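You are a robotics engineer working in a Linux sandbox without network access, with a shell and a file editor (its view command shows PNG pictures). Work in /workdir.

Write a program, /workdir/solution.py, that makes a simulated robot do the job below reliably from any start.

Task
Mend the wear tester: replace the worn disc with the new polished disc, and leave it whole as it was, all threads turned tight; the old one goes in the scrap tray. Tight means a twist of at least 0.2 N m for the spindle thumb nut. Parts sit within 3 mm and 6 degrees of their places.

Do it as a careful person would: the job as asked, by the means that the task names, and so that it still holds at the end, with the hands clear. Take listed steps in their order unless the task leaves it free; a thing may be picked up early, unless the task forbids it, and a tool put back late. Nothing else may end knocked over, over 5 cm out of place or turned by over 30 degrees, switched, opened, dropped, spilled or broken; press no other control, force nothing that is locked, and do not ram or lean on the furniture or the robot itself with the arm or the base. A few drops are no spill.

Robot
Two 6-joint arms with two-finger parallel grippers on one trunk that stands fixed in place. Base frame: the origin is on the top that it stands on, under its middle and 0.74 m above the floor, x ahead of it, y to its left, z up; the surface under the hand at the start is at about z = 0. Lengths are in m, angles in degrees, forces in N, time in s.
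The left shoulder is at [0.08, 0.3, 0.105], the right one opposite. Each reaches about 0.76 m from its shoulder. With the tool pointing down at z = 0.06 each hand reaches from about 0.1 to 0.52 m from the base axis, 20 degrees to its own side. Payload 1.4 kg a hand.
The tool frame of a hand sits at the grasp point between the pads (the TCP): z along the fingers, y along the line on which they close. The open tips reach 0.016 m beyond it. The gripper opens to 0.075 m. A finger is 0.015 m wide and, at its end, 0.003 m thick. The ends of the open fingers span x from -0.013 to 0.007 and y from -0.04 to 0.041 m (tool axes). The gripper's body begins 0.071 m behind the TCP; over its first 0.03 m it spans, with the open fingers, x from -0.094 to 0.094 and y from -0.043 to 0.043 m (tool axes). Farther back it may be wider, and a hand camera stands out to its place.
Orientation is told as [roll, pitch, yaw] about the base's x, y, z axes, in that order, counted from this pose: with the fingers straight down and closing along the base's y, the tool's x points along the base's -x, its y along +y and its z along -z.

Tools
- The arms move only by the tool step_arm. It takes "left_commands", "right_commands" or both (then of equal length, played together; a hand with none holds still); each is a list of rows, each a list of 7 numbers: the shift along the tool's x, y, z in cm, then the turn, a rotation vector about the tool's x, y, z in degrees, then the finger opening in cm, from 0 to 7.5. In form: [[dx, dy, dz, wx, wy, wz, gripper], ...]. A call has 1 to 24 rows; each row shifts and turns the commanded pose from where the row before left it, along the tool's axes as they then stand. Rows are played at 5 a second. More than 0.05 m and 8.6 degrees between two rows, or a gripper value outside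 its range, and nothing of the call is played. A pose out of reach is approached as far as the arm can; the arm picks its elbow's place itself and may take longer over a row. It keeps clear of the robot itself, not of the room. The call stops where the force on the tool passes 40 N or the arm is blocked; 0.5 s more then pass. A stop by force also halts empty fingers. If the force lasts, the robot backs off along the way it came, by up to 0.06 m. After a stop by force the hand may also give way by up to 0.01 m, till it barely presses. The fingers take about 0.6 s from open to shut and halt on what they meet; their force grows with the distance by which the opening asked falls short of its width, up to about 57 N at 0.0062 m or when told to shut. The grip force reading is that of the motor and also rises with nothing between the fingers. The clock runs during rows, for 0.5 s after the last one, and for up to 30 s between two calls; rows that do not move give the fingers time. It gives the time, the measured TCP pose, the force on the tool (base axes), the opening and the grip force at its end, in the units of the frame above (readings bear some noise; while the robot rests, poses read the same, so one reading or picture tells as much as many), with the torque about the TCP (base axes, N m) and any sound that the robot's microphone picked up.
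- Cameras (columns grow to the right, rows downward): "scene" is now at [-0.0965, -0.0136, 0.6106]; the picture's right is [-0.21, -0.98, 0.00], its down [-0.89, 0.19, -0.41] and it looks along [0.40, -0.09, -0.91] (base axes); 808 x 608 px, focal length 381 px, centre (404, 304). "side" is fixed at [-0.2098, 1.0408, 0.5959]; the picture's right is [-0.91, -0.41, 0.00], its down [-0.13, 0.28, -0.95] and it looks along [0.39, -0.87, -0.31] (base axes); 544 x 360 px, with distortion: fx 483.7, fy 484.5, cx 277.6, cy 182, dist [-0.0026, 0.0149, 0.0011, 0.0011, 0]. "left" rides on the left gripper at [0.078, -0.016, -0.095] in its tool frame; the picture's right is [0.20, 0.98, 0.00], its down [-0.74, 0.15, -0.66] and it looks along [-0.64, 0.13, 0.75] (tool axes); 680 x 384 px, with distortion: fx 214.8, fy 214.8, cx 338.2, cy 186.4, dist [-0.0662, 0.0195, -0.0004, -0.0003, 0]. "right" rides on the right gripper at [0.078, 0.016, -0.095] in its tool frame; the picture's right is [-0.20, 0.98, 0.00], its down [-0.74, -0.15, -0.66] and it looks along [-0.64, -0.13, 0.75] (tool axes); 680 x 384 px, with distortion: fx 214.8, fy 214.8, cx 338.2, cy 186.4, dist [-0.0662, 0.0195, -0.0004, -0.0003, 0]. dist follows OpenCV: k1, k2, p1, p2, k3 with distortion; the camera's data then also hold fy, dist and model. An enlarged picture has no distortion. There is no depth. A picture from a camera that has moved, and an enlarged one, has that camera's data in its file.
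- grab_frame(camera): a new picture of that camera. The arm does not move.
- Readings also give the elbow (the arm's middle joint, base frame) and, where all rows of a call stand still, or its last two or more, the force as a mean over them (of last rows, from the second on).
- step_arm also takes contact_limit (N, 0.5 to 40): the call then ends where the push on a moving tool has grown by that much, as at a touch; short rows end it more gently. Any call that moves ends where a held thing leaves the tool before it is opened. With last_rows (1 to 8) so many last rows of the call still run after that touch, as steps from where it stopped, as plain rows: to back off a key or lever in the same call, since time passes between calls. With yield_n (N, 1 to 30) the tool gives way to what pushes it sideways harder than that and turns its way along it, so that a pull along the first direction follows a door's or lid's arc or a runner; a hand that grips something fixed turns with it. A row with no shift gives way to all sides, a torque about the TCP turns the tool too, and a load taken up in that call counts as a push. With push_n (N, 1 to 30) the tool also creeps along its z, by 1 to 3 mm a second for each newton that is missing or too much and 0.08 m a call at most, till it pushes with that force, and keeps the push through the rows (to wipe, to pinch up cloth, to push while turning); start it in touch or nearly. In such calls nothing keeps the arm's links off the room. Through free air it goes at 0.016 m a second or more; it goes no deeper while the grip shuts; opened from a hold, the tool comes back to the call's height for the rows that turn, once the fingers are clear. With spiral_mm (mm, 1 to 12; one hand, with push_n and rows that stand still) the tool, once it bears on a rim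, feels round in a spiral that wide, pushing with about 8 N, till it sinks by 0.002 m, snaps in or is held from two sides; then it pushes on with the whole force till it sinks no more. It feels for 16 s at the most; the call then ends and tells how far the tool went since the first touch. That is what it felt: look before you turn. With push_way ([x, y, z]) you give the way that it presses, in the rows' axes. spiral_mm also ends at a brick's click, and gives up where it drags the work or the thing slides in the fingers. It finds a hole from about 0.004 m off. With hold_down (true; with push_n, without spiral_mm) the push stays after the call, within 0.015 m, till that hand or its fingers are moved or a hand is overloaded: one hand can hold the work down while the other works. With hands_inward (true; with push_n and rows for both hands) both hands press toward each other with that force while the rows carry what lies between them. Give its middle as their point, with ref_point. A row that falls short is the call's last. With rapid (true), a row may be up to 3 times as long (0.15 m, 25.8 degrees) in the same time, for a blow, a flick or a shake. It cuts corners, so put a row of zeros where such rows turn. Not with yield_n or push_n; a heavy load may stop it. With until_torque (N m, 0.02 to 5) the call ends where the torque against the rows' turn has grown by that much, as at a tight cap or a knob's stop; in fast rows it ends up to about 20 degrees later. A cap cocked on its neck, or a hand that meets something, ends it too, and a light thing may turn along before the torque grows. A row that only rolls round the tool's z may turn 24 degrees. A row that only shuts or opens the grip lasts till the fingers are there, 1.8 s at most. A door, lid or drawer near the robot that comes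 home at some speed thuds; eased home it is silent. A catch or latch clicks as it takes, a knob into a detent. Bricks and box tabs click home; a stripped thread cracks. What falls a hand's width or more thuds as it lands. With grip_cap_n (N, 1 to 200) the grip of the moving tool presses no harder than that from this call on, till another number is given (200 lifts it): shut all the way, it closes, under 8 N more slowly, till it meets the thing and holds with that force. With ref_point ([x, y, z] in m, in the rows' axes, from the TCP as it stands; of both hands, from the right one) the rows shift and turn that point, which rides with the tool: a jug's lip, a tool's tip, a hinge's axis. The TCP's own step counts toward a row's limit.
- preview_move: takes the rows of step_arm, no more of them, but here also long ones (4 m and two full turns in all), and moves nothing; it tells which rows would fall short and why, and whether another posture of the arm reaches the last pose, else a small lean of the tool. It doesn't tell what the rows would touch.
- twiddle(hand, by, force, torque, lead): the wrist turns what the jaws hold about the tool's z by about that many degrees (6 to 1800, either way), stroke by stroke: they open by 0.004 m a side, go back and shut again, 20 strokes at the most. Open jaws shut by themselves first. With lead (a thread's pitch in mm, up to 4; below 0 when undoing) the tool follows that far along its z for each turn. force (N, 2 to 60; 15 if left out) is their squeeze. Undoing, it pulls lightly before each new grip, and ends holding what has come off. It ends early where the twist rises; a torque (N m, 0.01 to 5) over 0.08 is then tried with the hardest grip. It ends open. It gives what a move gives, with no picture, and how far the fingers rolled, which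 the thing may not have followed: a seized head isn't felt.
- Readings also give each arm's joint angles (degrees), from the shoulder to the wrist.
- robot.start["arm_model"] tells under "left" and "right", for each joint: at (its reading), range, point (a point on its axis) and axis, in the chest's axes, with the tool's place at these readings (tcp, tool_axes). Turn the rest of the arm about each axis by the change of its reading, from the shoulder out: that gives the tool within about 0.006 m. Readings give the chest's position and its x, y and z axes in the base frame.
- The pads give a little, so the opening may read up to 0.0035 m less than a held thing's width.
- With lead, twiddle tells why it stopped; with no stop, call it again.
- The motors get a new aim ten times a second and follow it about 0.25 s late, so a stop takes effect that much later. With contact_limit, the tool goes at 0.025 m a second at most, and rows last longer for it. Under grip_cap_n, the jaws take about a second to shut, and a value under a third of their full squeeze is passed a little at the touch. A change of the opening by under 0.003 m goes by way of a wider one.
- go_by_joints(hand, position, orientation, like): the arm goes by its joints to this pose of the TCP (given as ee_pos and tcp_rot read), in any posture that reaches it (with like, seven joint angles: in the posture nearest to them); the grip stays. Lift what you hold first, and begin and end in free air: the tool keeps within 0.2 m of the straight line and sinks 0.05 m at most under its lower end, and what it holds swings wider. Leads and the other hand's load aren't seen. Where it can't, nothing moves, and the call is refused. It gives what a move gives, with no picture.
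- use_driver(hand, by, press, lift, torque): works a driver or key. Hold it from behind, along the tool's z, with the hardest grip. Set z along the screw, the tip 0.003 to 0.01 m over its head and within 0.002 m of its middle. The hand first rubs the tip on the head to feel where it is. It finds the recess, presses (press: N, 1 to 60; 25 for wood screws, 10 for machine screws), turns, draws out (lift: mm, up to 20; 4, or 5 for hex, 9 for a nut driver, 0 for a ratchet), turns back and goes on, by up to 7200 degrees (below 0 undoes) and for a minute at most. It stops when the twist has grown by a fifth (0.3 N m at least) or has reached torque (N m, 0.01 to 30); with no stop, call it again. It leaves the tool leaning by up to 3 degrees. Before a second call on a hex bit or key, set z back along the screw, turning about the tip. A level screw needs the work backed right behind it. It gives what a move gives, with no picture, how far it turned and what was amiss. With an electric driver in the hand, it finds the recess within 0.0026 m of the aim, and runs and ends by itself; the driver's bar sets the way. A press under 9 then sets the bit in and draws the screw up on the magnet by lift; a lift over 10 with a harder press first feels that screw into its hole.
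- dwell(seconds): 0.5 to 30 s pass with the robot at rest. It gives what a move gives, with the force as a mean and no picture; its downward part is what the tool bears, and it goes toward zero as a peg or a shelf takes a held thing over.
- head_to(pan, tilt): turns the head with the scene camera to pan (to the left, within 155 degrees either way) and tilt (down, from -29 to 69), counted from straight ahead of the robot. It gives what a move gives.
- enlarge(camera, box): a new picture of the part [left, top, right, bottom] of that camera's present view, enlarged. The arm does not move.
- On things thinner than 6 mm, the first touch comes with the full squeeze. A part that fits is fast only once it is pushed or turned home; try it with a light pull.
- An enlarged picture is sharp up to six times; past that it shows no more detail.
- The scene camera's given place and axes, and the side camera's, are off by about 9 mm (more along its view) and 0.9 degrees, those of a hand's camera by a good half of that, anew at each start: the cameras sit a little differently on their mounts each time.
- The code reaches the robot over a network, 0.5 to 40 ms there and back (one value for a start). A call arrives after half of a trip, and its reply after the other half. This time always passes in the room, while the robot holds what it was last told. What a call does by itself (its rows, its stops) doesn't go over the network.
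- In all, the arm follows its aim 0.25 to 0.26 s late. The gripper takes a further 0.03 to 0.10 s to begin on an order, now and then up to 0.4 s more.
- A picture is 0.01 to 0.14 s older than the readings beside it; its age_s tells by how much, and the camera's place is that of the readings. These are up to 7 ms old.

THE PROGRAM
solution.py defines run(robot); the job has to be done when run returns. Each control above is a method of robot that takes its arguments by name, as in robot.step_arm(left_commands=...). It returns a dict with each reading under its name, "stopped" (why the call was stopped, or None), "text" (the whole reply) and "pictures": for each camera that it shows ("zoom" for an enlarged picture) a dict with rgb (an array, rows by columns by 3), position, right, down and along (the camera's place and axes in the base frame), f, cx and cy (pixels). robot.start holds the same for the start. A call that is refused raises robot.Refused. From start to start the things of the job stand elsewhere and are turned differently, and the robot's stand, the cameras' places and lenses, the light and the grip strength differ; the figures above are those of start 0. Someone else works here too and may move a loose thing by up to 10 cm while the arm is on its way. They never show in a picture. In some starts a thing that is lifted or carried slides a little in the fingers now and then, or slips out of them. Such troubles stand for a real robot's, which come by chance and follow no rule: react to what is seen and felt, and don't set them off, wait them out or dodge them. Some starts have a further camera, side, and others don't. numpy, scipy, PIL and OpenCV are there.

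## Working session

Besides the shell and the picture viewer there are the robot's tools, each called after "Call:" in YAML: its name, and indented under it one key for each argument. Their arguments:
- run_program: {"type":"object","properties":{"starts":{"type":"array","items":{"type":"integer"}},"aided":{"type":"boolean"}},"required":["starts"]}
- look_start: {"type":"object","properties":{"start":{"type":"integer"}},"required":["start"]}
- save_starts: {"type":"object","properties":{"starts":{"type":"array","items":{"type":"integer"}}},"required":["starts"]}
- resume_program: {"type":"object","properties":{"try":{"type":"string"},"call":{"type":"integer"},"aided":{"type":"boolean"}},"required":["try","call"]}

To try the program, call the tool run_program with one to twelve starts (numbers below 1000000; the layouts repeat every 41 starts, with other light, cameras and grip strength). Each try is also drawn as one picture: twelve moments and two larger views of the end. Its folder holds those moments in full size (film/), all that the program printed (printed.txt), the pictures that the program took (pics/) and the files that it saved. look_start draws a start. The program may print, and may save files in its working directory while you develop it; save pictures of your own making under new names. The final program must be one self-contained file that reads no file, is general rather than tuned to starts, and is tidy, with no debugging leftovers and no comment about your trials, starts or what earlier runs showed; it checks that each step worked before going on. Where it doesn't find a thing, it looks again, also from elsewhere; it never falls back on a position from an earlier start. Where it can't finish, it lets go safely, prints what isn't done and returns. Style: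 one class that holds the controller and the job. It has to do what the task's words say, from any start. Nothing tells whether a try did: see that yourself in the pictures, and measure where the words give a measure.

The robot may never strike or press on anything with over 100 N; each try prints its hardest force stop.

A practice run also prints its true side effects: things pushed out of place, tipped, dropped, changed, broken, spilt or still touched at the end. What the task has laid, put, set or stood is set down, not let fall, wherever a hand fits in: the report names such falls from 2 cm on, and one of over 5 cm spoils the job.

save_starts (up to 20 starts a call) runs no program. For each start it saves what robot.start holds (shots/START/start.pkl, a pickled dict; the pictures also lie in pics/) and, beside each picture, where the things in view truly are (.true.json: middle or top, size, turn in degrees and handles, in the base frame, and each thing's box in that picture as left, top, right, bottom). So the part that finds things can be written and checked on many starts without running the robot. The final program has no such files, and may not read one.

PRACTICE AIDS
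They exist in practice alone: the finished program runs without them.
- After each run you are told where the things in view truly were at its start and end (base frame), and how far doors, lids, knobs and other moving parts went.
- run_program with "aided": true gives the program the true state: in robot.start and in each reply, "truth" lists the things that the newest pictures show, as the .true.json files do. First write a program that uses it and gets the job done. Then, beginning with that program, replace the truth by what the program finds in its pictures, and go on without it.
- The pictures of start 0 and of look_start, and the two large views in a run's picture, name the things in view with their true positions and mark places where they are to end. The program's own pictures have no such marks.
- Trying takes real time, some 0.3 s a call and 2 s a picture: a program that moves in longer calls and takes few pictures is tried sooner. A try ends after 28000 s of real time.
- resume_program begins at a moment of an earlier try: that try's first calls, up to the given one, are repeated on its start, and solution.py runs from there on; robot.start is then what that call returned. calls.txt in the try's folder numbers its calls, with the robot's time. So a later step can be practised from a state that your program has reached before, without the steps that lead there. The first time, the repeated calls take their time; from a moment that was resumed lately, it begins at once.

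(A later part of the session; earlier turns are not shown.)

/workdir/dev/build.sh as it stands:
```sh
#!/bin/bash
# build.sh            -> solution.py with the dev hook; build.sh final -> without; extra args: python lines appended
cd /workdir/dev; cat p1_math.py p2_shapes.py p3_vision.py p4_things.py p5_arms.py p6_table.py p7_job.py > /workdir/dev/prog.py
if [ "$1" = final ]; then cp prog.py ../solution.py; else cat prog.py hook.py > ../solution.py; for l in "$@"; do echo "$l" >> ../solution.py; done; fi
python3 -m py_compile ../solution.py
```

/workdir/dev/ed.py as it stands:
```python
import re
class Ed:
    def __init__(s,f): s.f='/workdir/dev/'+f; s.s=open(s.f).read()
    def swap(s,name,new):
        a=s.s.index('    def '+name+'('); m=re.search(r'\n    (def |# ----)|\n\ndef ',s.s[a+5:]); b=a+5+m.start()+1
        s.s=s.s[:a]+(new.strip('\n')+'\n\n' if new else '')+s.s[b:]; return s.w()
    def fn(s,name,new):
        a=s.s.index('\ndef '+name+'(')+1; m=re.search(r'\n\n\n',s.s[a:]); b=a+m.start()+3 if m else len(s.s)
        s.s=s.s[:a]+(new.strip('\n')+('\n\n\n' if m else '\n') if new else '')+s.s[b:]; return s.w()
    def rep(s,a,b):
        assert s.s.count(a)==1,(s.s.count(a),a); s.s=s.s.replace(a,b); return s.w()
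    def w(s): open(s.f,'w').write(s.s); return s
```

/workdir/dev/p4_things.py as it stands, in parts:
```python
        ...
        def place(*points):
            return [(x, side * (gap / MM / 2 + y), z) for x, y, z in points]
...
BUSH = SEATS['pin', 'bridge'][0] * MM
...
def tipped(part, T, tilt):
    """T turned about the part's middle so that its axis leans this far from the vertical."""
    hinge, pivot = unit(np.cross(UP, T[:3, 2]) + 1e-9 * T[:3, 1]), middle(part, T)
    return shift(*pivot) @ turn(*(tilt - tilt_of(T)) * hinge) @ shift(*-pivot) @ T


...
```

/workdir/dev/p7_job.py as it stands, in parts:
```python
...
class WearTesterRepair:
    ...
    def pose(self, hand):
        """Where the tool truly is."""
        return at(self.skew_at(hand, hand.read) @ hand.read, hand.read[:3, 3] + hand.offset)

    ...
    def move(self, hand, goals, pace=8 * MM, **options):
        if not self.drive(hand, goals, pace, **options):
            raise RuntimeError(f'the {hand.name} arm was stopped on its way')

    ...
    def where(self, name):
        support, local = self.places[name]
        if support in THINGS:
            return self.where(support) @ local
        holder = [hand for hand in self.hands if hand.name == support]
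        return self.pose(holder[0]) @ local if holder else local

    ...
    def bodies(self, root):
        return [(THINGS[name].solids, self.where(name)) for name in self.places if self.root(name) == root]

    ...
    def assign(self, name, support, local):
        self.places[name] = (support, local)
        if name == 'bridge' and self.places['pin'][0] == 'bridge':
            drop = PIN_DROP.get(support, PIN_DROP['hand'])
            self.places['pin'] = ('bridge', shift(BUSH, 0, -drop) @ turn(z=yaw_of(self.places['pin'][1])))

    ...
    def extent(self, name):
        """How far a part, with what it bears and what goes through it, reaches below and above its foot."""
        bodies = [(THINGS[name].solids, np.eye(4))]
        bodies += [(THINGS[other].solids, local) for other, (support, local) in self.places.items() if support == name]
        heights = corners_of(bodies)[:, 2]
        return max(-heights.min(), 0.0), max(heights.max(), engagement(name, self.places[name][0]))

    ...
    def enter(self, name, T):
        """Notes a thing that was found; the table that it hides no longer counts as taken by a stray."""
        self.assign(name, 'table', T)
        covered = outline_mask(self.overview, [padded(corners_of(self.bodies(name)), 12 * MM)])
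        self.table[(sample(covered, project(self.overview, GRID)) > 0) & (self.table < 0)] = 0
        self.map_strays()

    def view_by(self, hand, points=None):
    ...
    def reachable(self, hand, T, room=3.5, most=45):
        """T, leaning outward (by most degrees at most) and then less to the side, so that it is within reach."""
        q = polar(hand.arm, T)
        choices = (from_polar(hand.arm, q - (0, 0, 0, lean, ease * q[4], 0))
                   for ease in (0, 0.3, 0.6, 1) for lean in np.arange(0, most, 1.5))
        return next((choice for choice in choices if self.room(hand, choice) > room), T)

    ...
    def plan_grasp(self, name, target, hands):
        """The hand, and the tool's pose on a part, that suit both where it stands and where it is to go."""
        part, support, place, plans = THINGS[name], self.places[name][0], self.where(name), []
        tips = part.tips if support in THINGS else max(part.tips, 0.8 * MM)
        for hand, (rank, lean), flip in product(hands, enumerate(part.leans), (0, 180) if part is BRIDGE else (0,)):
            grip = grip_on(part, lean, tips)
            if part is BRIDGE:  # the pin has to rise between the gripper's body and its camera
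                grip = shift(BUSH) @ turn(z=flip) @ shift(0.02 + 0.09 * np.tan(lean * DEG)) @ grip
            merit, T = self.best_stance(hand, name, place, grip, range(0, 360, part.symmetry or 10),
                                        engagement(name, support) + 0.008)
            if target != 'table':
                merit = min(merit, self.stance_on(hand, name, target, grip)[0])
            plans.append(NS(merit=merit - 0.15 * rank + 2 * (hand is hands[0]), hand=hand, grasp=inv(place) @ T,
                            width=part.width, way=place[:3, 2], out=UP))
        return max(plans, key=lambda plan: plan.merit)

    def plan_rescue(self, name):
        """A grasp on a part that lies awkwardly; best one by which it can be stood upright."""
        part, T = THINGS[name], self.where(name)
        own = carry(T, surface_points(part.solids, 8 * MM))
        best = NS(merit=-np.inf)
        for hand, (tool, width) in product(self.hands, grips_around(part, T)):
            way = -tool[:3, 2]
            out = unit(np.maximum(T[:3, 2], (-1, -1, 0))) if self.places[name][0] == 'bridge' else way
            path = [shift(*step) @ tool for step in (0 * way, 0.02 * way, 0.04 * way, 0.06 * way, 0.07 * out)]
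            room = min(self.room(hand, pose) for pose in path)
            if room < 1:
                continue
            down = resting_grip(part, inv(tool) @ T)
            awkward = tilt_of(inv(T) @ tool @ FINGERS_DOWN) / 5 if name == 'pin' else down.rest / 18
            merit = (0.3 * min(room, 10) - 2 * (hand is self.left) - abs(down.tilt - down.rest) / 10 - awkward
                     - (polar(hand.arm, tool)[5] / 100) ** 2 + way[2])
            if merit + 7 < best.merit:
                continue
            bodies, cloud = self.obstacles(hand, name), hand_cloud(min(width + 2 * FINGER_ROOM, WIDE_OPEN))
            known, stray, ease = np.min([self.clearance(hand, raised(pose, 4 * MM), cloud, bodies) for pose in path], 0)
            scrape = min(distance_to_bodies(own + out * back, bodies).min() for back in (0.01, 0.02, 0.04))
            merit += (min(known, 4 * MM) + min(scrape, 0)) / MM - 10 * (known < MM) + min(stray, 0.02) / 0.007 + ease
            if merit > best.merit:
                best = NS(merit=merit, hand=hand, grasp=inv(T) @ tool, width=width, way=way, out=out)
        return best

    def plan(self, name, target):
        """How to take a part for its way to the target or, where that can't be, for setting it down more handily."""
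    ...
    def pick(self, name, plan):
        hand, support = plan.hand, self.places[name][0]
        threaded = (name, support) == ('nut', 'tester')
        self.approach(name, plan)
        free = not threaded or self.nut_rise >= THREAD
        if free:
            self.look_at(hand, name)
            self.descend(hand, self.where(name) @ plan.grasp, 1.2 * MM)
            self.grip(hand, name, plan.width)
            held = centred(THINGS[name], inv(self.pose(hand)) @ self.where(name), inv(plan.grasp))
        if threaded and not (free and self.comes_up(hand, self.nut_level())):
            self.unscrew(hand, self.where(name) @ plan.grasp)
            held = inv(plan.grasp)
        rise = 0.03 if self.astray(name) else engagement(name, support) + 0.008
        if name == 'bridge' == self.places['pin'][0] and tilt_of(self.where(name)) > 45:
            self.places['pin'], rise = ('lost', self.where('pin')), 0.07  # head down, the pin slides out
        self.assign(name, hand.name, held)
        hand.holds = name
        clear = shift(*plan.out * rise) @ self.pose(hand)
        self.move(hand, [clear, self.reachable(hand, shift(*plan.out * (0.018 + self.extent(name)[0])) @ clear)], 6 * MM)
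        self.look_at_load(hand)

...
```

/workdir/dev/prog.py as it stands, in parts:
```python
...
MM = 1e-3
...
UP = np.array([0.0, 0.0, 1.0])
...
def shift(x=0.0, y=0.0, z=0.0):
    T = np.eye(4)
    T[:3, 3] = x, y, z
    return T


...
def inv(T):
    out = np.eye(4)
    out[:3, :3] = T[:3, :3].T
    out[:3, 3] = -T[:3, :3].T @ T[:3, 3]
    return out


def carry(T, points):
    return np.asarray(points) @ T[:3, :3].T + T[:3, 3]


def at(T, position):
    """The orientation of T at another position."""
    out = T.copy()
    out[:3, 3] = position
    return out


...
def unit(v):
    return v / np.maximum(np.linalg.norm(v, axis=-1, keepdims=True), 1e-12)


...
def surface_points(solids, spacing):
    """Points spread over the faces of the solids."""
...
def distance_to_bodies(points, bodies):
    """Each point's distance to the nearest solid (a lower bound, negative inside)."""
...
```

```bash
cd /workdir/dev; cat > e_13.py <<'EOF'
from ed import Ed
j=Ed('p7_job.py'); t=Ed('p4_things.py')
j.swap('lose','''
    def forget(self, name):
        if name == 'bridge' == self.places['pin'][0]:
            self.forget('pin')
        self.places[name] = ('lost', self.where(name))

    def lose(self, name, how='is not where it was'):
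        self.forget(name)
        raise RuntimeError(f'the {name} {how}')
''')
j.rep('''        self.assign(name, 'table', T)
        covered =''','''        self.assign(name, 'table', T)
        if name == 'bridge' and self.places['pin'][0] == 'table':
            if distance_to_bodies(carry(T, [(BUSH, 0, 0)]), self.bodies('pin')) < 0.025:
                self.forget('pin')  # it may still be in the bush
        covered =''')
j.rep('''                            width=part.width, way=place[:3, 2], out=UP))''','''                            width=part.width, way=place[:3, 2], swing=np.eye(4), out=UP))''')
j.rep('''        own = carry(T, surface_points(part.solids, 8 * MM))
        best = NS(merit=-np.inf)
''','''        in_bush, best = self.places[name][0] == 'bridge', NS(merit=-np.inf)
        # Raised about its tip, a pin that lies in its bush rolls the bridge over and comes out of it.
        swing = at(tipped(part, T, 30), T[:3, 3]) @ inv(T) if in_bush else np.eye(4)
        own = carry(swing @ T, surface_points(part.solids, 8 * MM))
''')
j.rep('''            out = unit(np.maximum(T[:3, 2], (-1, -1, 0))) if self.places[name][0] == 'bridge' else way
            path = [shift(*step) @ tool for step in (0 * way, 0.02 * way, 0.04 * way, 0.06 * way, 0.07 * out)]
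''','''            out = (swing @ T)[:3, 2] if in_bush else way
            path = [shift(*back * way) @ tool for back in (0, 0.02, 0.04, 0.06)]
            path += [shift(*back * out) @ swing @ tool for back in (0, 0.06) if in_bush]
''')
j.rep('''way=way, out=out)''','''way=way, swing=swing, out=out)''')
j.rep('''            self.places['pin'], rise = ('lost', self.where('pin')), 0.07  # head down, the pin slides out
        self.assign(name, hand.name, held)
        hand.holds = name
        clear = shift(*plan.out * rise) @ self.pose(hand)
        self.move(hand, [clear, self.reachable(hand, shift(*plan.out * (0.018 + self.extent(name)[0])) @ clear)], 6 * MM)
''','''            self.forget('pin')  # head down, it slides out
            rise = 0.07
        self.assign(name, hand.name, held)
        hand.holds = name
        if support == 'bridge':
            self.forget('bridge')
            self.move(hand, [plan.swing @ self.pose(hand)], 3 * MM)
        clear = shift(*plan.out * rise) @ self.pose(hand)
        away = self.reachable(hand, shift(*plan.out * (0.018 + self.extent(name)[0])) @ clear)
        self.move(hand, [clear, away], 6 * MM)
''')
EOF
python3 e_13.py; ./build.sh "PLAN={8:{1:200,'stop':2},18:{1:200,'stop':2},3:{1:260,'stop':2},19:{1:220,'stop':2},7:{5:100,'stop':6},12:{'stop':5},1:{1:170,'stop':2},10:{1:230,'stop':2},25:{1:180,'stop':2},33:{1:200,'stop':2}}"
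```

```text
(no output)
```

Call:
run_program:
  starts: [8,18,3,19,12,1,10,25,33]
  aided: true

```text
start 8: the program ran to its end; ended at 305 s after 135 calls; force stops 1, the hardest at 40 N; side effects: none; picture: runs/031_start8/film.png
truly, at the start (base frame, m): wear tester base middle [0.326, -0.107, 0.055], turned -114.0 degrees; polished disc middle [0.271, -0.33, 0.02], turned -120.0 degrees; clamp washer middle [0.334, -0.1, 0.07], turned -114.0 degrees; pin bridge middle [0.331, -0.107, 0.105], turned -114.0 degrees; wear pin middle [0.325, -0.121, 0.117], turned -114.0 degrees; pin weight middle [0.325, -0.121, 0.148], turned -114.0 degrees; spindle thumb nut middle [0.334, -0.1, 0.081], turned -114.0 degrees; worn disc middle [0.334, -0.1, 0.062], turned -114.0 degrees; scrap tray floor top [0.291, 0.121, 0.004], turned -96.0 degrees; leaflet middle [0.56, -0.327, 0.133], turned -86.0 degrees; disc stand middle [0.271, -0.33, 0.012], turned -120.0 degrees; scrap tray middle [0.291, 0.121, 0.014], turned -96.0 degrees
truly, at the end (base frame, m): wear tester base middle [0.326, -0.107, 0.055], turned -114.0 degrees; polished disc middle [0.271, -0.33, 0.02], turned -120.0 degrees; clamp washer middle [0.334, -0.1, 0.07], turned -114.0 degrees; pin bridge middle [0.363, -0.212, 0.012], turned -116.0 degrees; wear pin middle [0.163, -0.125, 0.01], turned -36.0 degrees; pin weight middle [0.385, -0.403, 0.012], turned -166.0 degrees; spindle thumb nut middle [0.334, -0.1, 0.081], turned -114.0 degrees; worn disc middle [0.334, -0.1, 0.062], turned -114.0 degrees; scrap tray floor top [0.291, 0.121, 0.004], turned -96.0 degrees; disc stand middle [0.271, -0.33, 0.012], turned -120.0 degrees; scrap tray middle [0.291, 0.121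, 0.014], turned -96.0 degrees; yellow exposure panel middle [0.236, -0.893, 0.068], turned -90.0 degrees; leaflet middle [0.596, -0.318, 0.133], turned -85.0 degrees
Setback: the bridge slipped out of the fingers
Setback: the bridge is not where it was
Setback: the part sits too badly in the fingers
Setback: the part sits too badly in the fingers
Setback: the part sits too badly in the fingers
Setback: the part sits too badly in the fingers
Setback: the part sits too badly in the fingers
Setback: the part sits too badly in the fingers
Not done (too many setbacks): bridge to table; nut to table; washer to table; worn disc to tray; new disc to tester; washer to tester; nut to tester; bridge to tester; weight to pin
calls 135 t 304.8 cpu 123

start 18: the program ran to its end; ended at 97 s after 54 calls; force stops 0; side effects: none; picture: runs/031_start18/film.png
truly, at the start (base frame, m): wear tester base middle [0.295, -0.121, 0.055], turned -72.0 degrees; polished disc middle [0.431, -0.314, 0.02], turned -24.0 degrees; clamp washer middle [0.297, -0.11, 0.07], turned -72.0 degrees; pin bridge middle [0.299, -0.118, 0.105], turned -72.0 degrees; wear pin middle [0.304, -0.132, 0.117], turned -72.0 degrees; pin weight middle [0.304, -0.132, 0.148], turned -72.0 degrees; spindle thumb nut middle [0.297, -0.11, 0.081], turned -72.0 degrees; worn disc middle [0.297, -0.11, 0.062], turned -72.0 degrees; scrap tray floor top [0.206, 0.102, 0.004], turned -53.0 degrees; disc stand middle [0.431, -0.314, 0.012], turned -24.0 degrees; scrap tray middle [0.206, 0.102, 0.014], turned -53.0 degrees; leaflet middle [0.665, -0.147, 0.133], turned -50.0 degrees
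truly, at the end (base frame, m): wear tester base middle [0.295, -0.121, 0.055], turned -72.0 degrees; polished disc middle [0.431, -0.314, 0.02], turned -24.0 degrees; clamp washer middle [0.297, -0.11, 0.07], turned -72.0 degrees; pin bridge middle [0.165, -0.126, 0.012], turned -91.0 degrees; wear pin middle [0.164, -0.139, 0.051], turned -111.0 degrees; pin weight middle [0.293, -0.355, 0.012], turned -115.0 degrees; spindle thumb nut middle [0.297, -0.11, 0.081], turned -72.0 degrees; worn disc middle [0.297, -0.11, 0.062], turned -72.0 degrees; scrap tray floor top [0.206, 0.102, 0.004], turned -53.0 degrees; scrap tray middle [0.206, 0.102, 0.014], turned -53.0 degrees; disc stand middle [0.431, -0.314, 0.012], turned -24.0 degrees
Setback: the bridge slipped out of the fingers
calls 54 t 97.0 cpu 40

start 3: the program ran to its end; ended at 100 s after 55 calls; force stops 0; side effects: none; picture: runs/031_start3/film.png
truly, at the start (base frame, m): wear tester base middle [0.342, -0.115, 0.055], turned -88.0 degrees; polished disc middle [0.528, -0.203, 0.02], turned -61.0 degrees; clamp washer middle [0.347, -0.105, 0.07], turned -88.0 degrees; pin bridge middle [0.347, -0.113, 0.105], turned -88.0 degrees; wear pin middle [0.348, -0.128, 0.117], turned -88.0 degrees; pin weight middle [0.348, -0.128, 0.148], turned -88.0 degrees; spindle thumb nut middle [0.347, -0.105, 0.081], turned -88.0 degrees; worn disc middle [0.347, -0.105, 0.062], turned -88.0 degrees; scrap tray floor top [0.27, 0.113, 0.004], turned -50.0 degrees; disc stand middle [0.528, -0.203, 0.012], turned -61.0 degrees; scrap tray middle [0.27, 0.113, 0.014], turned -50.0 degrees; leaflet middle [0.597, -0.02, 0.133], turned -44.0 degrees
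truly, at the end (base frame, m): wear tester base middle [0.342, -0.115, 0.055], turned -88.0 degrees; polished disc middle [0.528, -0.203, 0.02], turned -61.0 degrees; clamp washer middle [0.347, -0.105, 0.07], turned -88.0 degrees; pin bridge middle [0.202, -0.198, 0.012], turned -86.0 degrees; wear pin middle [0.202, -0.211, 0.051], turned -79.0 degrees; pin weight middle [0.317, -0.329, 0.012], turned -125.0 degrees; spindle thumb nut middle [0.347, -0.105, 0.081], turned -88.0 degrees; worn disc middle [0.347, -0.105, 0.062], turned -88.0 degrees; scrap tray floor top [0.27, 0.113, 0.004], turned -50.0 degrees; disc stand middle [0.528, -0.203, 0.012], turned -61.0 degrees; scrap tray middle [0.27, 0.113, 0.014], turned -50.0 degrees; leaflet middle [0.597, -0.02, 0.133], turned -44.0 degrees
Setback: the bridge slipped out of the fingers
calls 55 t 99.5 cpu 42

start 19: the program ran to its end; ended at 123 s after 70 calls; force stops 0; side effects: none; picture: runs/031_start19/film.png
truly, at the start (base frame, m): wear tester base middle [0.293, -0.119, 0.055], turned -49.0 degrees; polished disc middle [0.363, -0.377, 0.02], turned -76.0 degrees; clamp washer middle [0.29, -0.109, 0.07], turned -49.0 degrees; pin bridge middle [0.295, -0.115, 0.105], turned -49.0 degrees; wear pin middle [0.305, -0.126, 0.117], turned -49.0 degrees; pin weight middle [0.305, -0.126, 0.148], turned -49.0 degrees; spindle thumb nut middle [0.29, -0.109, 0.081], turned -49.0 degrees; worn disc middle [0.29, -0.109, 0.062], turned -49.0 degrees; scrap tray floor top [0.471, 0.098, 0.004], turned -88.0 degrees; disc stand middle [0.363, -0.377, 0.012], turned -76.0 degrees; leaflet middle [0.562, -0.342, 0.133], turned -89.0 degrees; scrap tray middle [0.471, 0.098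, 0.014], turned -88.0 degrees
truly, at the end (base frame, m): wear tester base middle [0.293, -0.119, 0.055], turned -49.0 degrees; polished disc middle [0.363, -0.377, 0.02], turned -76.0 degrees; clamp washer middle [0.29, -0.109, 0.07], turned -49.0 degrees; pin bridge middle [0.355, -0.248, 0.046], turned -65.0 degrees; wear pin middle [0.363, -0.263, 0.047], turned -69.0 degrees; pin weight middle [0.129, -0.582, 0.012], turned -154.0 degrees; spindle thumb nut middle [0.29, -0.109, 0.081], turned -49.0 degrees; worn disc middle [0.29, -0.109, 0.062], turned -49.0 degrees; scrap tray floor top [0.471, 0.098, 0.004], turned -88.0 degrees; disc stand middle [0.363, -0.377, 0.012], turned -76.0 degrees; leaflet middle [0.562, -0.342, 0.133], turned -89.0 degrees
Setback: the bridge slipped out of the fingers
Setback: the part sits too badly in the fingers
Setback: the part sits too badly in the fingers
Setback: the part sits too badly in the fingers
Setback: the part sits too badly in the fingers
Setback: the part sits too badly in the fingers
Setback: the part sits too badly in the fingers
Setback: the part sits too badly in the fingers
Not done (too many setbacks): bridge to table; nut to table; washer to table; worn disc to tray; new disc to tester; washer to tester; nut to tester; bridge to tester; weight to pin
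calls 70 t 122.7 cpu 39

start 12: the program ran to its end; ended at 340 s after 193 calls; force stops 0; side effects: none; picture: runs/031_start12/film.png
truly, at the start (base frame, m): wear tester base middle [0.262, -0.04, 0.055], turned -97.0 degrees; polished disc middle [0.232, -0.324, 0.02], turned -116.0 degrees; clamp washer middle [0.268, -0.03, 0.07], turned -97.0 degrees; pin bridge middle [0.267, -0.038, 0.105], turned -97.0 degrees; wear pin middle [0.265, -0.053, 0.117], turned -97.0 degrees; pin weight middle [0.265, -0.053, 0.148], turned -97.0 degrees; spindle thumb nut middle [0.268, -0.03, 0.081], turned -97.0 degrees; worn disc middle [0.268, -0.03, 0.062], turned -97.0 degrees; scrap tray floor top [0.129, 0.166, 0.004], turned -88.0 degrees; disc stand middle [0.232, -0.324, 0.012], turned -116.0 degrees; leaflet middle [0.456, -0.402, 0.133], turned -89.0 degrees; scrap tray middle [0.129, 0.166, 0.014], turned -88.0 degrees
truly, at the end (base frame, m): wear tester base middle [0.262, -0.04, 0.055], turned -97.0 degrees; polished disc middle [0.232, -0.324, 0.02], turned -116.0 degrees; clamp washer middle [0.045, -0.553, 0.004], turned 101.0 degrees; pin bridge middle [0.135, -0.527, 0.012], turned 140.0 degrees; wear pin middle [0.123, -0.518, 0.051], turned 139.0 degrees; pin weight middle [-0.05, -0.536, 0.012], turned 100.0 degrees; spindle thumb nut middle [0.229, -0.21, 0.008], turned -130.0 degrees; worn disc middle [0.133, 0.155, 0.008], turned -8.0 degrees; scrap tray floor top [0.129, 0.166, 0.004], turned -88.0 degrees; scrap tray middle [0.129, 0.166, 0.014], turned -88.0 degrees
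calls 193 t 339.1 cpu 49

start 1: the program ran to its end; ended at 89 s after 53 calls; force stops 0; side effects: none; picture: runs/031_start1/film.png
truly, at the start (base frame, m): wear tester base middle [0.325, -0.092, 0.055], turned -45.0 degrees; polished disc middle [0.428, -0.313, 0.02], turned -25.0 degrees; clamp washer middle [0.322, -0.081, 0.07], turned -45.0 degrees; pin bridge middle [0.327, -0.087, 0.105], turned -45.0 degrees; wear pin middle [0.338, -0.098, 0.117], turned -45.0 degrees; pin weight middle [0.338, -0.098, 0.148], turned -45.0 degrees; spindle thumb nut middle [0.322, -0.081, 0.081], turned -45.0 degrees; worn disc middle [0.322, -0.081, 0.062], turned -45.0 degrees; scrap tray floor top [0.227, 0.103, 0.004], turned -35.0 degrees; disc stand middle [0.428, -0.313, 0.012], turned -25.0 degrees; scrap tray middle [0.227, 0.103, 0.014], turned -35.0 degrees; leaflet middle [0.665, -0.106, 0.133], turned -45.0 degrees
truly, at the end (base frame, m): wear tester base middle [0.325, -0.092, 0.055], turned -45.0 degrees; polished disc middle [0.428, -0.313, 0.02], turned -25.0 degrees; clamp washer middle [0.322, -0.081, 0.07], turned -45.0 degrees; pin bridge middle [0.254, -0.168, 0.012], turned -33.0 degrees; wear pin middle [0.268, -0.174, 0.051], turned -37.0 degrees; pin weight middle [0.313, -0.296, 0.012], turned -104.0 degrees; spindle thumb nut middle [0.322, -0.081, 0.081], turned -45.0 degrees; worn disc middle [0.322, -0.081, 0.062], turned -45.0 degrees; scrap tray floor top [0.227, 0.103, 0.004], turned -35.0 degrees; disc stand middle [0.428, -0.313, 0.012], turned -25.0 degrees; scrap tray middle [0.227, 0.103, 0.014], turned -35.0 degrees; leaflet middle [0.665, -0.106, 0.133], turned -45.0 degrees
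Setback: the bridge slipped out of the fingers
calls 53 t 86.3 cpu 35

start 10: the program ran to its end; ended at 249 s after 107 calls; force stops 0; side effects: none; picture: runs/031_start10/film.png
truly, at the start (base frame, m): wear tester base middle [0.339, -0.107, 0.055], turned -71.0 degrees; polished disc middle [0.333, -0.346, 0.02], turned -57.0 degrees; clamp washer middle [0.341, -0.096, 0.07], turned -71.0 degrees; pin bridge middle [0.343, -0.103, 0.105], turned -71.0 degrees; wear pin middle [0.348, -0.117, 0.117], turned -71.0 degrees; pin weight middle [0.348, -0.117, 0.148], turned -71.0 degrees; spindle thumb nut middle [0.341, -0.096, 0.081], turned -71.0 degrees; worn disc middle [0.341, -0.096, 0.062], turned -71.0 degrees; scrap tray floor top [0.389, 0.166, 0.004], turned -100.0 degrees; disc stand middle [0.333, -0.346, 0.012], turned -57.0 degrees; scrap tray middle [0.389, 0.166, 0.014], turned -100.0 degrees; leaflet middle [0.565, -0.39, 0.133], turned -95.0 degrees
truly, at the end (base frame, m): wear tester base middle [0.339, -0.107, 0.055], turned -71.0 degrees; polished disc middle [0.333, -0.346, 0.02], turned -57.0 degrees; clamp washer middle [0.341, -0.096, 0.07], turned -71.0 degrees; pin bridge middle [0.131, -0.561, 0.012], turned 135.0 degrees; wear pin middle [0.235, -0.221, 0.01], turned 167.0 degrees; pin weight middle [0.189, -0.108, 0.012], turned -15.0 degrees; spindle thumb nut middle [0.341, -0.096, 0.081], turned -71.0 degrees; worn disc middle [0.341, -0.096, 0.062], turned -71.0 degrees; scrap tray floor top [0.389, 0.166, 0.004], turned -100.0 degrees; yellow exposure panel middle [0.236, -0.843, 0.068], turned -90.0 degrees; disc stand middle [0.333, -0.346, 0.012], turned -56.0 degrees; green exposure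 panel middle [0.236, -0.905, 0.068], turned -90.0 degrees; scrap tray middle [0.389, 0.166, 0.014], turned -100.0 degrees; blue exposure panel middle [0.232, -0.967, 0.068], turned -90.0 degrees
Setback: the bridge slipped out of the fingers
calls 107 t 249.2 cpu 106

start 25: the program ran to its end; ended at 139 s after 71 calls; force stops 0; side effects: none; picture: runs/031_start25/film.png
truly, at the start (base frame, m): wear tester base middle [0.266, -0.05, 0.055], turned -88.0 degrees; polished disc middle [0.374, -0.245, 0.02], turned -79.0 degrees; clamp washer middle [0.27, -0.04, 0.07], turned -88.0 degrees; pin bridge middle [0.271, -0.048, 0.105], turned -88.0 degrees; wear pin middle [0.271, -0.063, 0.117], turned -88.0 degrees; pin weight middle [0.271, -0.063, 0.148], turned -88.0 degrees; spindle thumb nut middle [0.27, -0.04, 0.081], turned -88.0 degrees; worn disc middle [0.27, -0.04, 0.062], turned -88.0 degrees; scrap tray floor top [0.467, 0.218, 0.004], turned -68.0 degrees; disc stand middle [0.374, -0.245, 0.012], turned -79.0 degrees; scrap tray middle [0.467, 0.218, 0.014], turned -68.0 degrees; leaflet middle [0.556, -0.316, 0.133], turned -90.0 degrees
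truly, at the end (base frame, m): wear tester base middle [0.266, -0.05, 0.055], turned -88.0 degrees; polished disc middle [0.374, -0.245, 0.02], turned -79.0 degrees; clamp washer middle [0.27, -0.04, 0.07], turned -88.0 degrees; pin bridge middle [0.156, -0.132, 0.014], turned -90.0 degrees; wear pin middle [0.123, -0.146, 0.012], turned -97.0 degrees; pin weight middle [0.355, -0.368, 0.012], turned -145.0 degrees; spindle thumb nut middle [0.27, -0.04, 0.081], turned -88.0 degrees; worn disc middle [0.27, -0.04, 0.062], turned -88.0 degrees; scrap tray floor top [0.467, 0.218, 0.004], turned -68.0 degrees; disc stand middle [0.374, -0.245, 0.012], turned -79.0 degrees; yellow exposure panel middle [0.236, -0.793, 0.068], turned -90.0 degrees; leaflet middle [0.556, -0.316, 0.133], turned -90.0 degrees; purple exposure panel middle [0.308, -0.793, 0.068], turned -90.0 degrees; scrap tray middle [0.467, 0.218, 0.014], turned -68.0 degrees
Setback: the bridge slipped out of the fingers
Setback: the pin is out of reach
Setback: the pin is out of reach
Setback: the pin is out of reach
Setback: the pin is out of reach
Setback: the pin is out of reach
Setback: the pin is out of reach
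Setback: the pin is out of reach
Not done (too many setbacks): bridge to table; nut to table; washer to table; worn disc to tray; new disc to tester; washer to tester; nut to tester; bridge to tester; weight to pin
calls 71 t 139.2 cpu 48

start 33: the program ran to its end; ended at 627 s after 299 calls; force stops 0; side effects: none; picture: runs/031_start33/film.png
truly, at the start (base frame, m): wear tester base middle [0.317, -0.108, 0.055], turned -133.0 degrees; polished disc middle [0.25, -0.387, 0.02], turned -121.0 degrees; clamp washer middle [0.328, -0.104, 0.07], turned -133.0 degrees; pin bridge middle [0.322, -0.11, 0.105], turned -133.0 degrees; wear pin middle [0.312, -0.121, 0.117], turned -133.0 degrees; pin weight middle [0.312, -0.121, 0.148], turned -133.0 degrees; spindle thumb nut middle [0.328, -0.104, 0.081], turned -133.0 degrees; worn disc middle [0.328, -0.104, 0.062], turned -133.0 degrees; scrap tray floor top [0.337, 0.12, 0.004], turned -123.0 degrees; disc stand middle [0.25, -0.387, 0.012], turned -121.0 degrees; leaflet middle [0.523, -0.465, 0.133], turned -91.0 degrees; scrap tray middle [0.337, 0.12, 0.014], turned -123.0 degrees
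truly, at the end (base frame, m): wear tester base middle [0.317, -0.108, 0.055], turned -133.0 degrees; polished disc middle [0.25, -0.387, 0.02], turned -121.0 degrees; clamp washer middle [0.328, -0.104, 0.07], turned -133.0 degrees; pin bridge middle [0.192, -0.071, 0.014], turned -135.0 degrees; wear pin middle [0.185, -0.085, 0.013], turned -135.0 degrees; pin weight middle [0.087, -0.602, 0.012], turned 105.0 degrees; spindle thumb nut middle [0.328, -0.104, 0.081], turned -133.0 degrees; worn disc middle [0.328, -0.104, 0.062], turned -133.0 degrees; scrap tray floor top [0.337, 0.12, 0.004], turned -123.0 degrees; disc stand middle [0.25, -0.387, 0.012], turned -121.0 degrees; leaflet middle [0.523, -0.465, 0.133], turned -91.0 degrees; scrap tray middle [0.337, 0.12, 0.014], turned -123.0 degrees; yellow exposure panel middle [0.236, -0.893, 0.068], turned -90.0 degrees
Setback: the bridge slipped out of the fingers
Setback: the bridge cannot be taken in the right way
Setback: the part sits too badly in the fingers
Setback: the part sits too badly in the fingers
Setback: the part sits too badly in the fingers
Setback: the part sits too badly in the fingers
Setback: the part sits too badly in the fingers
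Setback: the part sits too badly in the fingers
Not done (too many setbacks): bridge to table; nut to table; washer to table; worn disc to tray; new disc to tester; washer to tester; nut to tester; bridge to tester; weight to pin
calls 299 t 627.0 cpu 195
```

```bash
cd /workdir/dev; for s in 8 19 10 25; do echo "#### $s"; grep -A900 "TEST DROP" ../runs/031_start$s/log.txt | grep -E '^== pin|!! #|found|examined|plan|STOP|fingers 0|parking|touch|Error' | uniq -f2 | cut -c1-175 | head -34; done
```

```text
#### 8
!! #46 the bridge slipped out of the fingers
  #55 examined mid [ 0.38  -0.221  0.018] tilt 90 yaw -106 |  truth [0.397, -0.229, 0.014] tilt 92 yaw -105.0
  #55 found bridge table mid [ 0.38  -0.221  0.018] tilt 90 yaw -106 | truth [0.397, -0.229, 0.014] tilt 92 yaw -105.0
  #58 found pin bridge mid [ 0.409 -0.246  0.016] tilt 93 yaw -105 | truth [0.409, -0.247, 0.013] tilt 95 yaw -104.0
== pin -> table #58 t=113.7
  plan merit -17.9 right [  8 353  25   0  23 -22] w 22 down 81->81 cpu 0.3
  #62 step_arm {} STOP None {'the right forearm leant on something, up to 6 N': ''} F[-1.5, 0.8, 1.6] M[-0.01, 0.01, 0.0] gap 0.0419
  #64 step_arm {} STOP None {'the right forearm leant on something, up to 7 N': ''} F[-1.4, -2.3, 4.6] M[-0.12, -0.13, 0.06] gap 0.0419
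  #67 fingers 0 gap 19.8 force 56.7 F[2.0, -3.0, 6.8]
  parking [ 60 218  26   1   0   0] 81->81 cpu 3.5
  #79 touch high 7.1 off[-0.7 -0.0 7.9|-0.3 0.1 0.2]
  #83 examined mid [ 0.16  -0.108  0.014] tilt 81 yaw -30 |  truth [0.163, -0.125, 0.01] tilt 84 yaw -36.0
  #91 examined None
  #105 examined mid [ 0.356 -0.207  0.006] tilt 0 yaw -116 |  truth [0.363, -0.212, 0.012] tilt 0 yaw -116.0
  #105 found bridge table mid [ 0.356 -0.207  0.006] tilt 0 yaw -116 | truth [0.363, -0.212, 0.012] tilt 0 yaw -116.0
  plan merit -26.0 right [ 18 315  17   0   0  45] w 28 down 0->0 cpu 0.0
  #113 step_arm {} STOP stopped in row 1 (right hand): the force on the tool passed its limit at 40 N (the readings are from after the stop); the commanded pose is now the mea
  #113 fingers 0 gap 0.0 force 0.1 F[-1.2, 0.1, 2.0]
!! #113 the bridge is not where it was
  #114 step_arm {} STOP None {'stops so far': '1, the hardest at 40 N'} F[-1.4, -0.4, 1.9] M[0.02, -0.02, 0.03] gap 0.0563
  #115 step_arm {} STOP None {'stops so far': '1, the hardest at 40 N'} F[0.1, 0.0, -0.7] M[-0.03, -0.06, 0.02] gap 0.0563
  #116 step_arm {} STOP None {'stops so far': '1, the hardest at 40 N'} F[1.9, 1.0, 3.5] M[-0.11, 0.04, -0.04] gap 0.0749
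  #121 step_arm {} STOP None {'stops so far': '1, the hardest at 40 N'} F[0.3, -0.3, 1.0] M[0.03, 0.02, 0.04] gap 0.0749
  #123 examined mid [ 0.528 -0.42   0.09 ] tilt 90 yaw 138 |  truth [0.363, -0.212, 0.012] tilt 0 yaw -116.0
  #123 found bridge table mid [ 0.528 -0.42   0.09 ] tilt 90 yaw 138 | truth [0.363, -0.212, 0.012] tilt 0 yaw -116.0
!! #123 the part sits too badly in the fingers
  #124 step_arm {} STOP None {'stops so far': '1, the hardest at 40 N'} F[0.5, -0.8, 1.9] M[0.02, 0.02, 0.05] gap 0.0749
  #125 step_arm {} STOP None {'stops so far': '1, the hardest at 40 N'} F[7.7, -3.8, 4.4] M[-0.03, 0.03, 0.03] gap 0.0749
!! #125 the part sits too badly in the fingers
  #126 step_arm {} STOP None {'stops so far': '1, the hardest at 40 N'} F[2.4, -0.6, 1.3] M[-0.02, 0.03, 0.0] gap 0.0749
  #127 step_arm {} STOP None {'stops so far': '1, the hardest at 40 N'} F[-0.1, 0.7, -2.1] M[-0.07, -0.02, -0.02] gap 0.0749
!! #127 the part sits too badly in the fingers
  #128 step_arm {} STOP None {'stops so far': '1, the hardest at 40 N'} F[-1.3, -0.4, -1.2] M[-0.01, 0.0, 0.01] gap 0.0749
  #129 step_arm {} STOP None {'stops so far': '1, the hardest at 40 N'} F[-0.4, 0.7, -0.6] M[-0.04, 0.02, -0.02] gap 0.0749
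#### 19
  #42 step_arm {} STOP None {'heard': 'thud'} F[1.0, -0.6, 1.1] M[-0.03, 0.01, -0.02] gap 0.0
!! #42 the bridge slipped out of the fingers
  #52 examined mid [ 0.341 -0.213  0.052] tilt 156 yaw -64 |  truth [0.355, -0.248, 0.046] tilt 23 yaw -65.0
  #52 found bridge table mid [ 0.341 -0.213  0.052] tilt 156 yaw -64 | truth [0.355, -0.248, 0.046] tilt 23 yaw -65.0
  #56 found pin bridge mid [ 0.348 -0.238  0.006] tilt 160 yaw -70 | truth [0.363, -0.263, 0.047] tilt 25 yaw -69.0
!! #56 the part sits too badly in the fingers
#### 10
!! #41 the bridge slipped out of the fingers
  #50 examined mid [ 0.423 -0.242  0.016] tilt 90 yaw -120 |  truth [0.427, -0.247, 0.014] tilt 90 yaw -120.0
  #50 found bridge table mid [ 0.423 -0.242  0.016] tilt 90 yaw -120 | truth [0.427, -0.247, 0.014] tilt 90 yaw -120.0
  #53 found pin bridge mid [ 0.437 -0.267  0.014] tilt 92 yaw -118 | truth [0.426, -0.263, 0.013] tilt 91 yaw -119.0
== pin -> table #53 t=107.6
  plan merit -14.5 right [  5 378  23  -3  22 -32] w 22 down 81->81 cpu 0.3
  #61 fingers 0 gap 22.5 force 59.9 F[1.4, -1.0, 3.7]
  parking [  21  192   26    0   -1 -121] 81->81 cpu 3.6
  #75 touch high -7.2 off[-0.1 2.4 -6.5|0.5 -0.5 0.0]
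  #80 examined mid [ 0.238 -0.233  0.014] tilt 81 yaw 166 |  truth [0.235, -0.221, 0.01] tilt 84 yaw 167.0
  #87 examined mid [ 0.402 -0.24   0.006] tilt 0 yaw -139 |  truth [0.398, -0.239, 0.015] tilt 2 yaw -140.0
  #87 found bridge table mid [ 0.402 -0.24   0.006] tilt 0 yaw -139 | truth [0.398, -0.239, 0.015] tilt 2 yaw -140.0
  plan merit -24.7 right [ 10 352  17   0   0  30] w 28 down 0->0 cpu 0.0
  #95 fingers 0 gap 27.3 force 60.0 F[-0.6, -2.9, 8.2]
  parking [-74 270  24   0   0  29] 0->0 cpu 1.7
  #104 touch high 10.8 off[-1.7 0.2 11.7|-0.3 -0.1 -0.4]
#### 25
  #45 step_arm {} STOP None {'heard': 'thud'} F[0.5, 1.8, 0.1] M[0.01, 0.0, -0.04] gap 0.0
!! #45 the bridge slipped out of the fingers
  #54 examined mid [ 0.167 -0.141  0.014] tilt 90 yaw -89 |  truth [0.156, -0.132, 0.014] tilt 91 yaw -90.0
  #54 found bridge table mid [ 0.167 -0.141  0.014] tilt 90 yaw -89 | truth [0.156, -0.132, 0.014] tilt 91 yaw -90.0
  #57 found pin bridge mid [ 0.115 -0.156  0.012] tilt 94 yaw -92 | truth [0.123, -0.146, 0.012] tilt 94 yaw -97.0
== pin -> table #57 t=107.7
  plan merit -58.4 right [ 70 150  20 -35 -28 111] w 22 down 81->81 cpu 0.2
!! #57 the pin is out of reach
== pin -> table #59 t=120.2
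  plan merit -56.7 left [-83 457  21 -22   6 -99] w 22 down 81->81 cpu 0.2
!! #59 the pin is out of reach
== pin -> table #61 t=123.7
  plan merit -49.4 left [-83 457  21 -22   6 -99] w 22 down 81->81 cpu 0.2
!! #61 the pin is out of reach
== pin -> table #63 t=126.5
  plan merit -39.2 left [-84 457  21 -25  25  81] w 22 down 81->81 cpu 0.2
!! #63 the pin is out of reach
== pin -> table #65 t=128.6
  plan merit -39.2 left [-84 457  21 -25  25  81] w 22 down 81->81 cpu 0.2
!! #65 the pin is out of reach
== pin -> table #67 t=130.6
  plan merit -39.2 left [-84 457  21 -25  25  81] w 22 down 81->81 cpu 0.2
!! #67 the pin is out of reach
== pin -> table #69 t=132.7
  plan merit -39.2 left [-84 457  21 -25  25  81] w 22 down 81->81 cpu 0.2
!! #69 the pin is out of reach
```

```bash
cd /workdir/dev; for s in 33; do echo "#### $s"; grep -A900 "TEST DROP" ../runs/031_start$s/log.txt | grep -E '^== pin|!! #|found|examined|plan|STOP|fingers 0|parking|touch|Error' | uniq -f2 | cut -c1-175 | head -30; done
```

```text
#### 33
  #46 step_arm {} STOP None {'heard': 'thud'} F[-0.7, -0.5, -1.6] M[0.05, 0.0, -0.03] gap 0.0
!! #46 the bridge slipped out of the fingers
  #55 examined mid [ 0.348 -0.212  0.017] tilt 80 yaw -146 |  truth [0.376, -0.216, 0.014] tilt 90 yaw -146.0
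  #55 found bridge table mid [ 0.348 -0.212  0.017] tilt 80 yaw -146 | truth [0.376, -0.216, 0.014] tilt 90 yaw -146.0
  #65 examined mid [ 0.367 -0.247  0.012] tilt 92 yaw -178 |  truth [0.375, -0.242, 0.013] tilt 93 yaw -145.0
  #65 found pin table mid [ 0.367 -0.247  0.012] tilt 92 yaw -178 | truth [0.375, -0.242, 0.013] tilt 93 yaw -145.0
  plan merit 5.0 right [ 19 330  23  -9   2  14] w 12 down 40->0 cpu 0.1
  #72 fingers 0 gap 12.1 force 52.3 F[-1.9, 0.1, 0.9]
  parking [-58 373  16 -32 -41  39] 40->0 cpu 1.6
  #82 touch high 17.0 off[-3.6 -1.6 17.9|-0.6 1.5 0.7]
  #86 examined mid [ 0.232 -0.607  0.016] tilt 90 yaw 146 |  truth [0.236, -0.634, 0.014] tilt 90 yaw 147.0
  plan merit 6.8 right [-59 371  23  -9   4  25] w 12 down 40->0 cpu 0.1
  #92 fingers 0 gap 11.6 force 52.2 F[-0.6, 1.8, 1.1]
  parking [-58 388  17 -34 -40  38] 40->0 cpu 1.7
  #101 touch high 19.3 off[1.1 -2.7 19.8|-1.4 0.5 0.4]
  #105 examined mid [ 0.242 -0.625  0.015] tilt 90 yaw 141 |  truth [0.246, -0.649, 0.014] tilt 90 yaw 141.0
  plan merit 6.8 right [-60 392  21  -9   3  20] w 12 down 40->0 cpu 0.1
  #113 fingers 0 gap 11.8 force 51.8 F[-0.6, 0.6, 0.9]
  parking [-58 382  20 -33 -41  39] 40->0 cpu 1.8
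  #122 touch high 18.2 off[-2.3 -1.8 19.3|-1.6 1.0 0.2]
  #126 examined mid [ 0.242 -0.62   0.016] tilt 90 yaw 144 |  truth [0.245, -0.646, 0.014] tilt 90 yaw 145.0
  plan merit 6.8 right [-59 387  22  -9   4  23] w 12 down 40->0 cpu 0.1
  #132 fingers 0 gap 11.9 force 51.7 F[0.7, -0.1, 1.0]
  parking [-58 388  16 -35 -41  39] 40->0 cpu 1.8
  #141 touch high 17.7 off[0.2 -2.1 18.4|-1.2 1.0 0.7]
  #145 examined mid [ 0.243 -0.62   0.022] tilt 90 yaw 140 |  truth [0.244, -0.649, 0.014] tilt 90 yaw 143.0
  plan merit 6.8 right [-59 388  27  -9   3  19] w 12 down 40->0 cpu 0.1
  #152 fingers 0 gap 11.9 force 52.3 F[-0.3, 0.7, 1.0]
  parking [-59 404  16 -36 -40  38] 40->0 cpu 1.6
  #161 touch high 18.7 off[0.4 -1.5 20.0|-1.4 0.7 -0.1]
```

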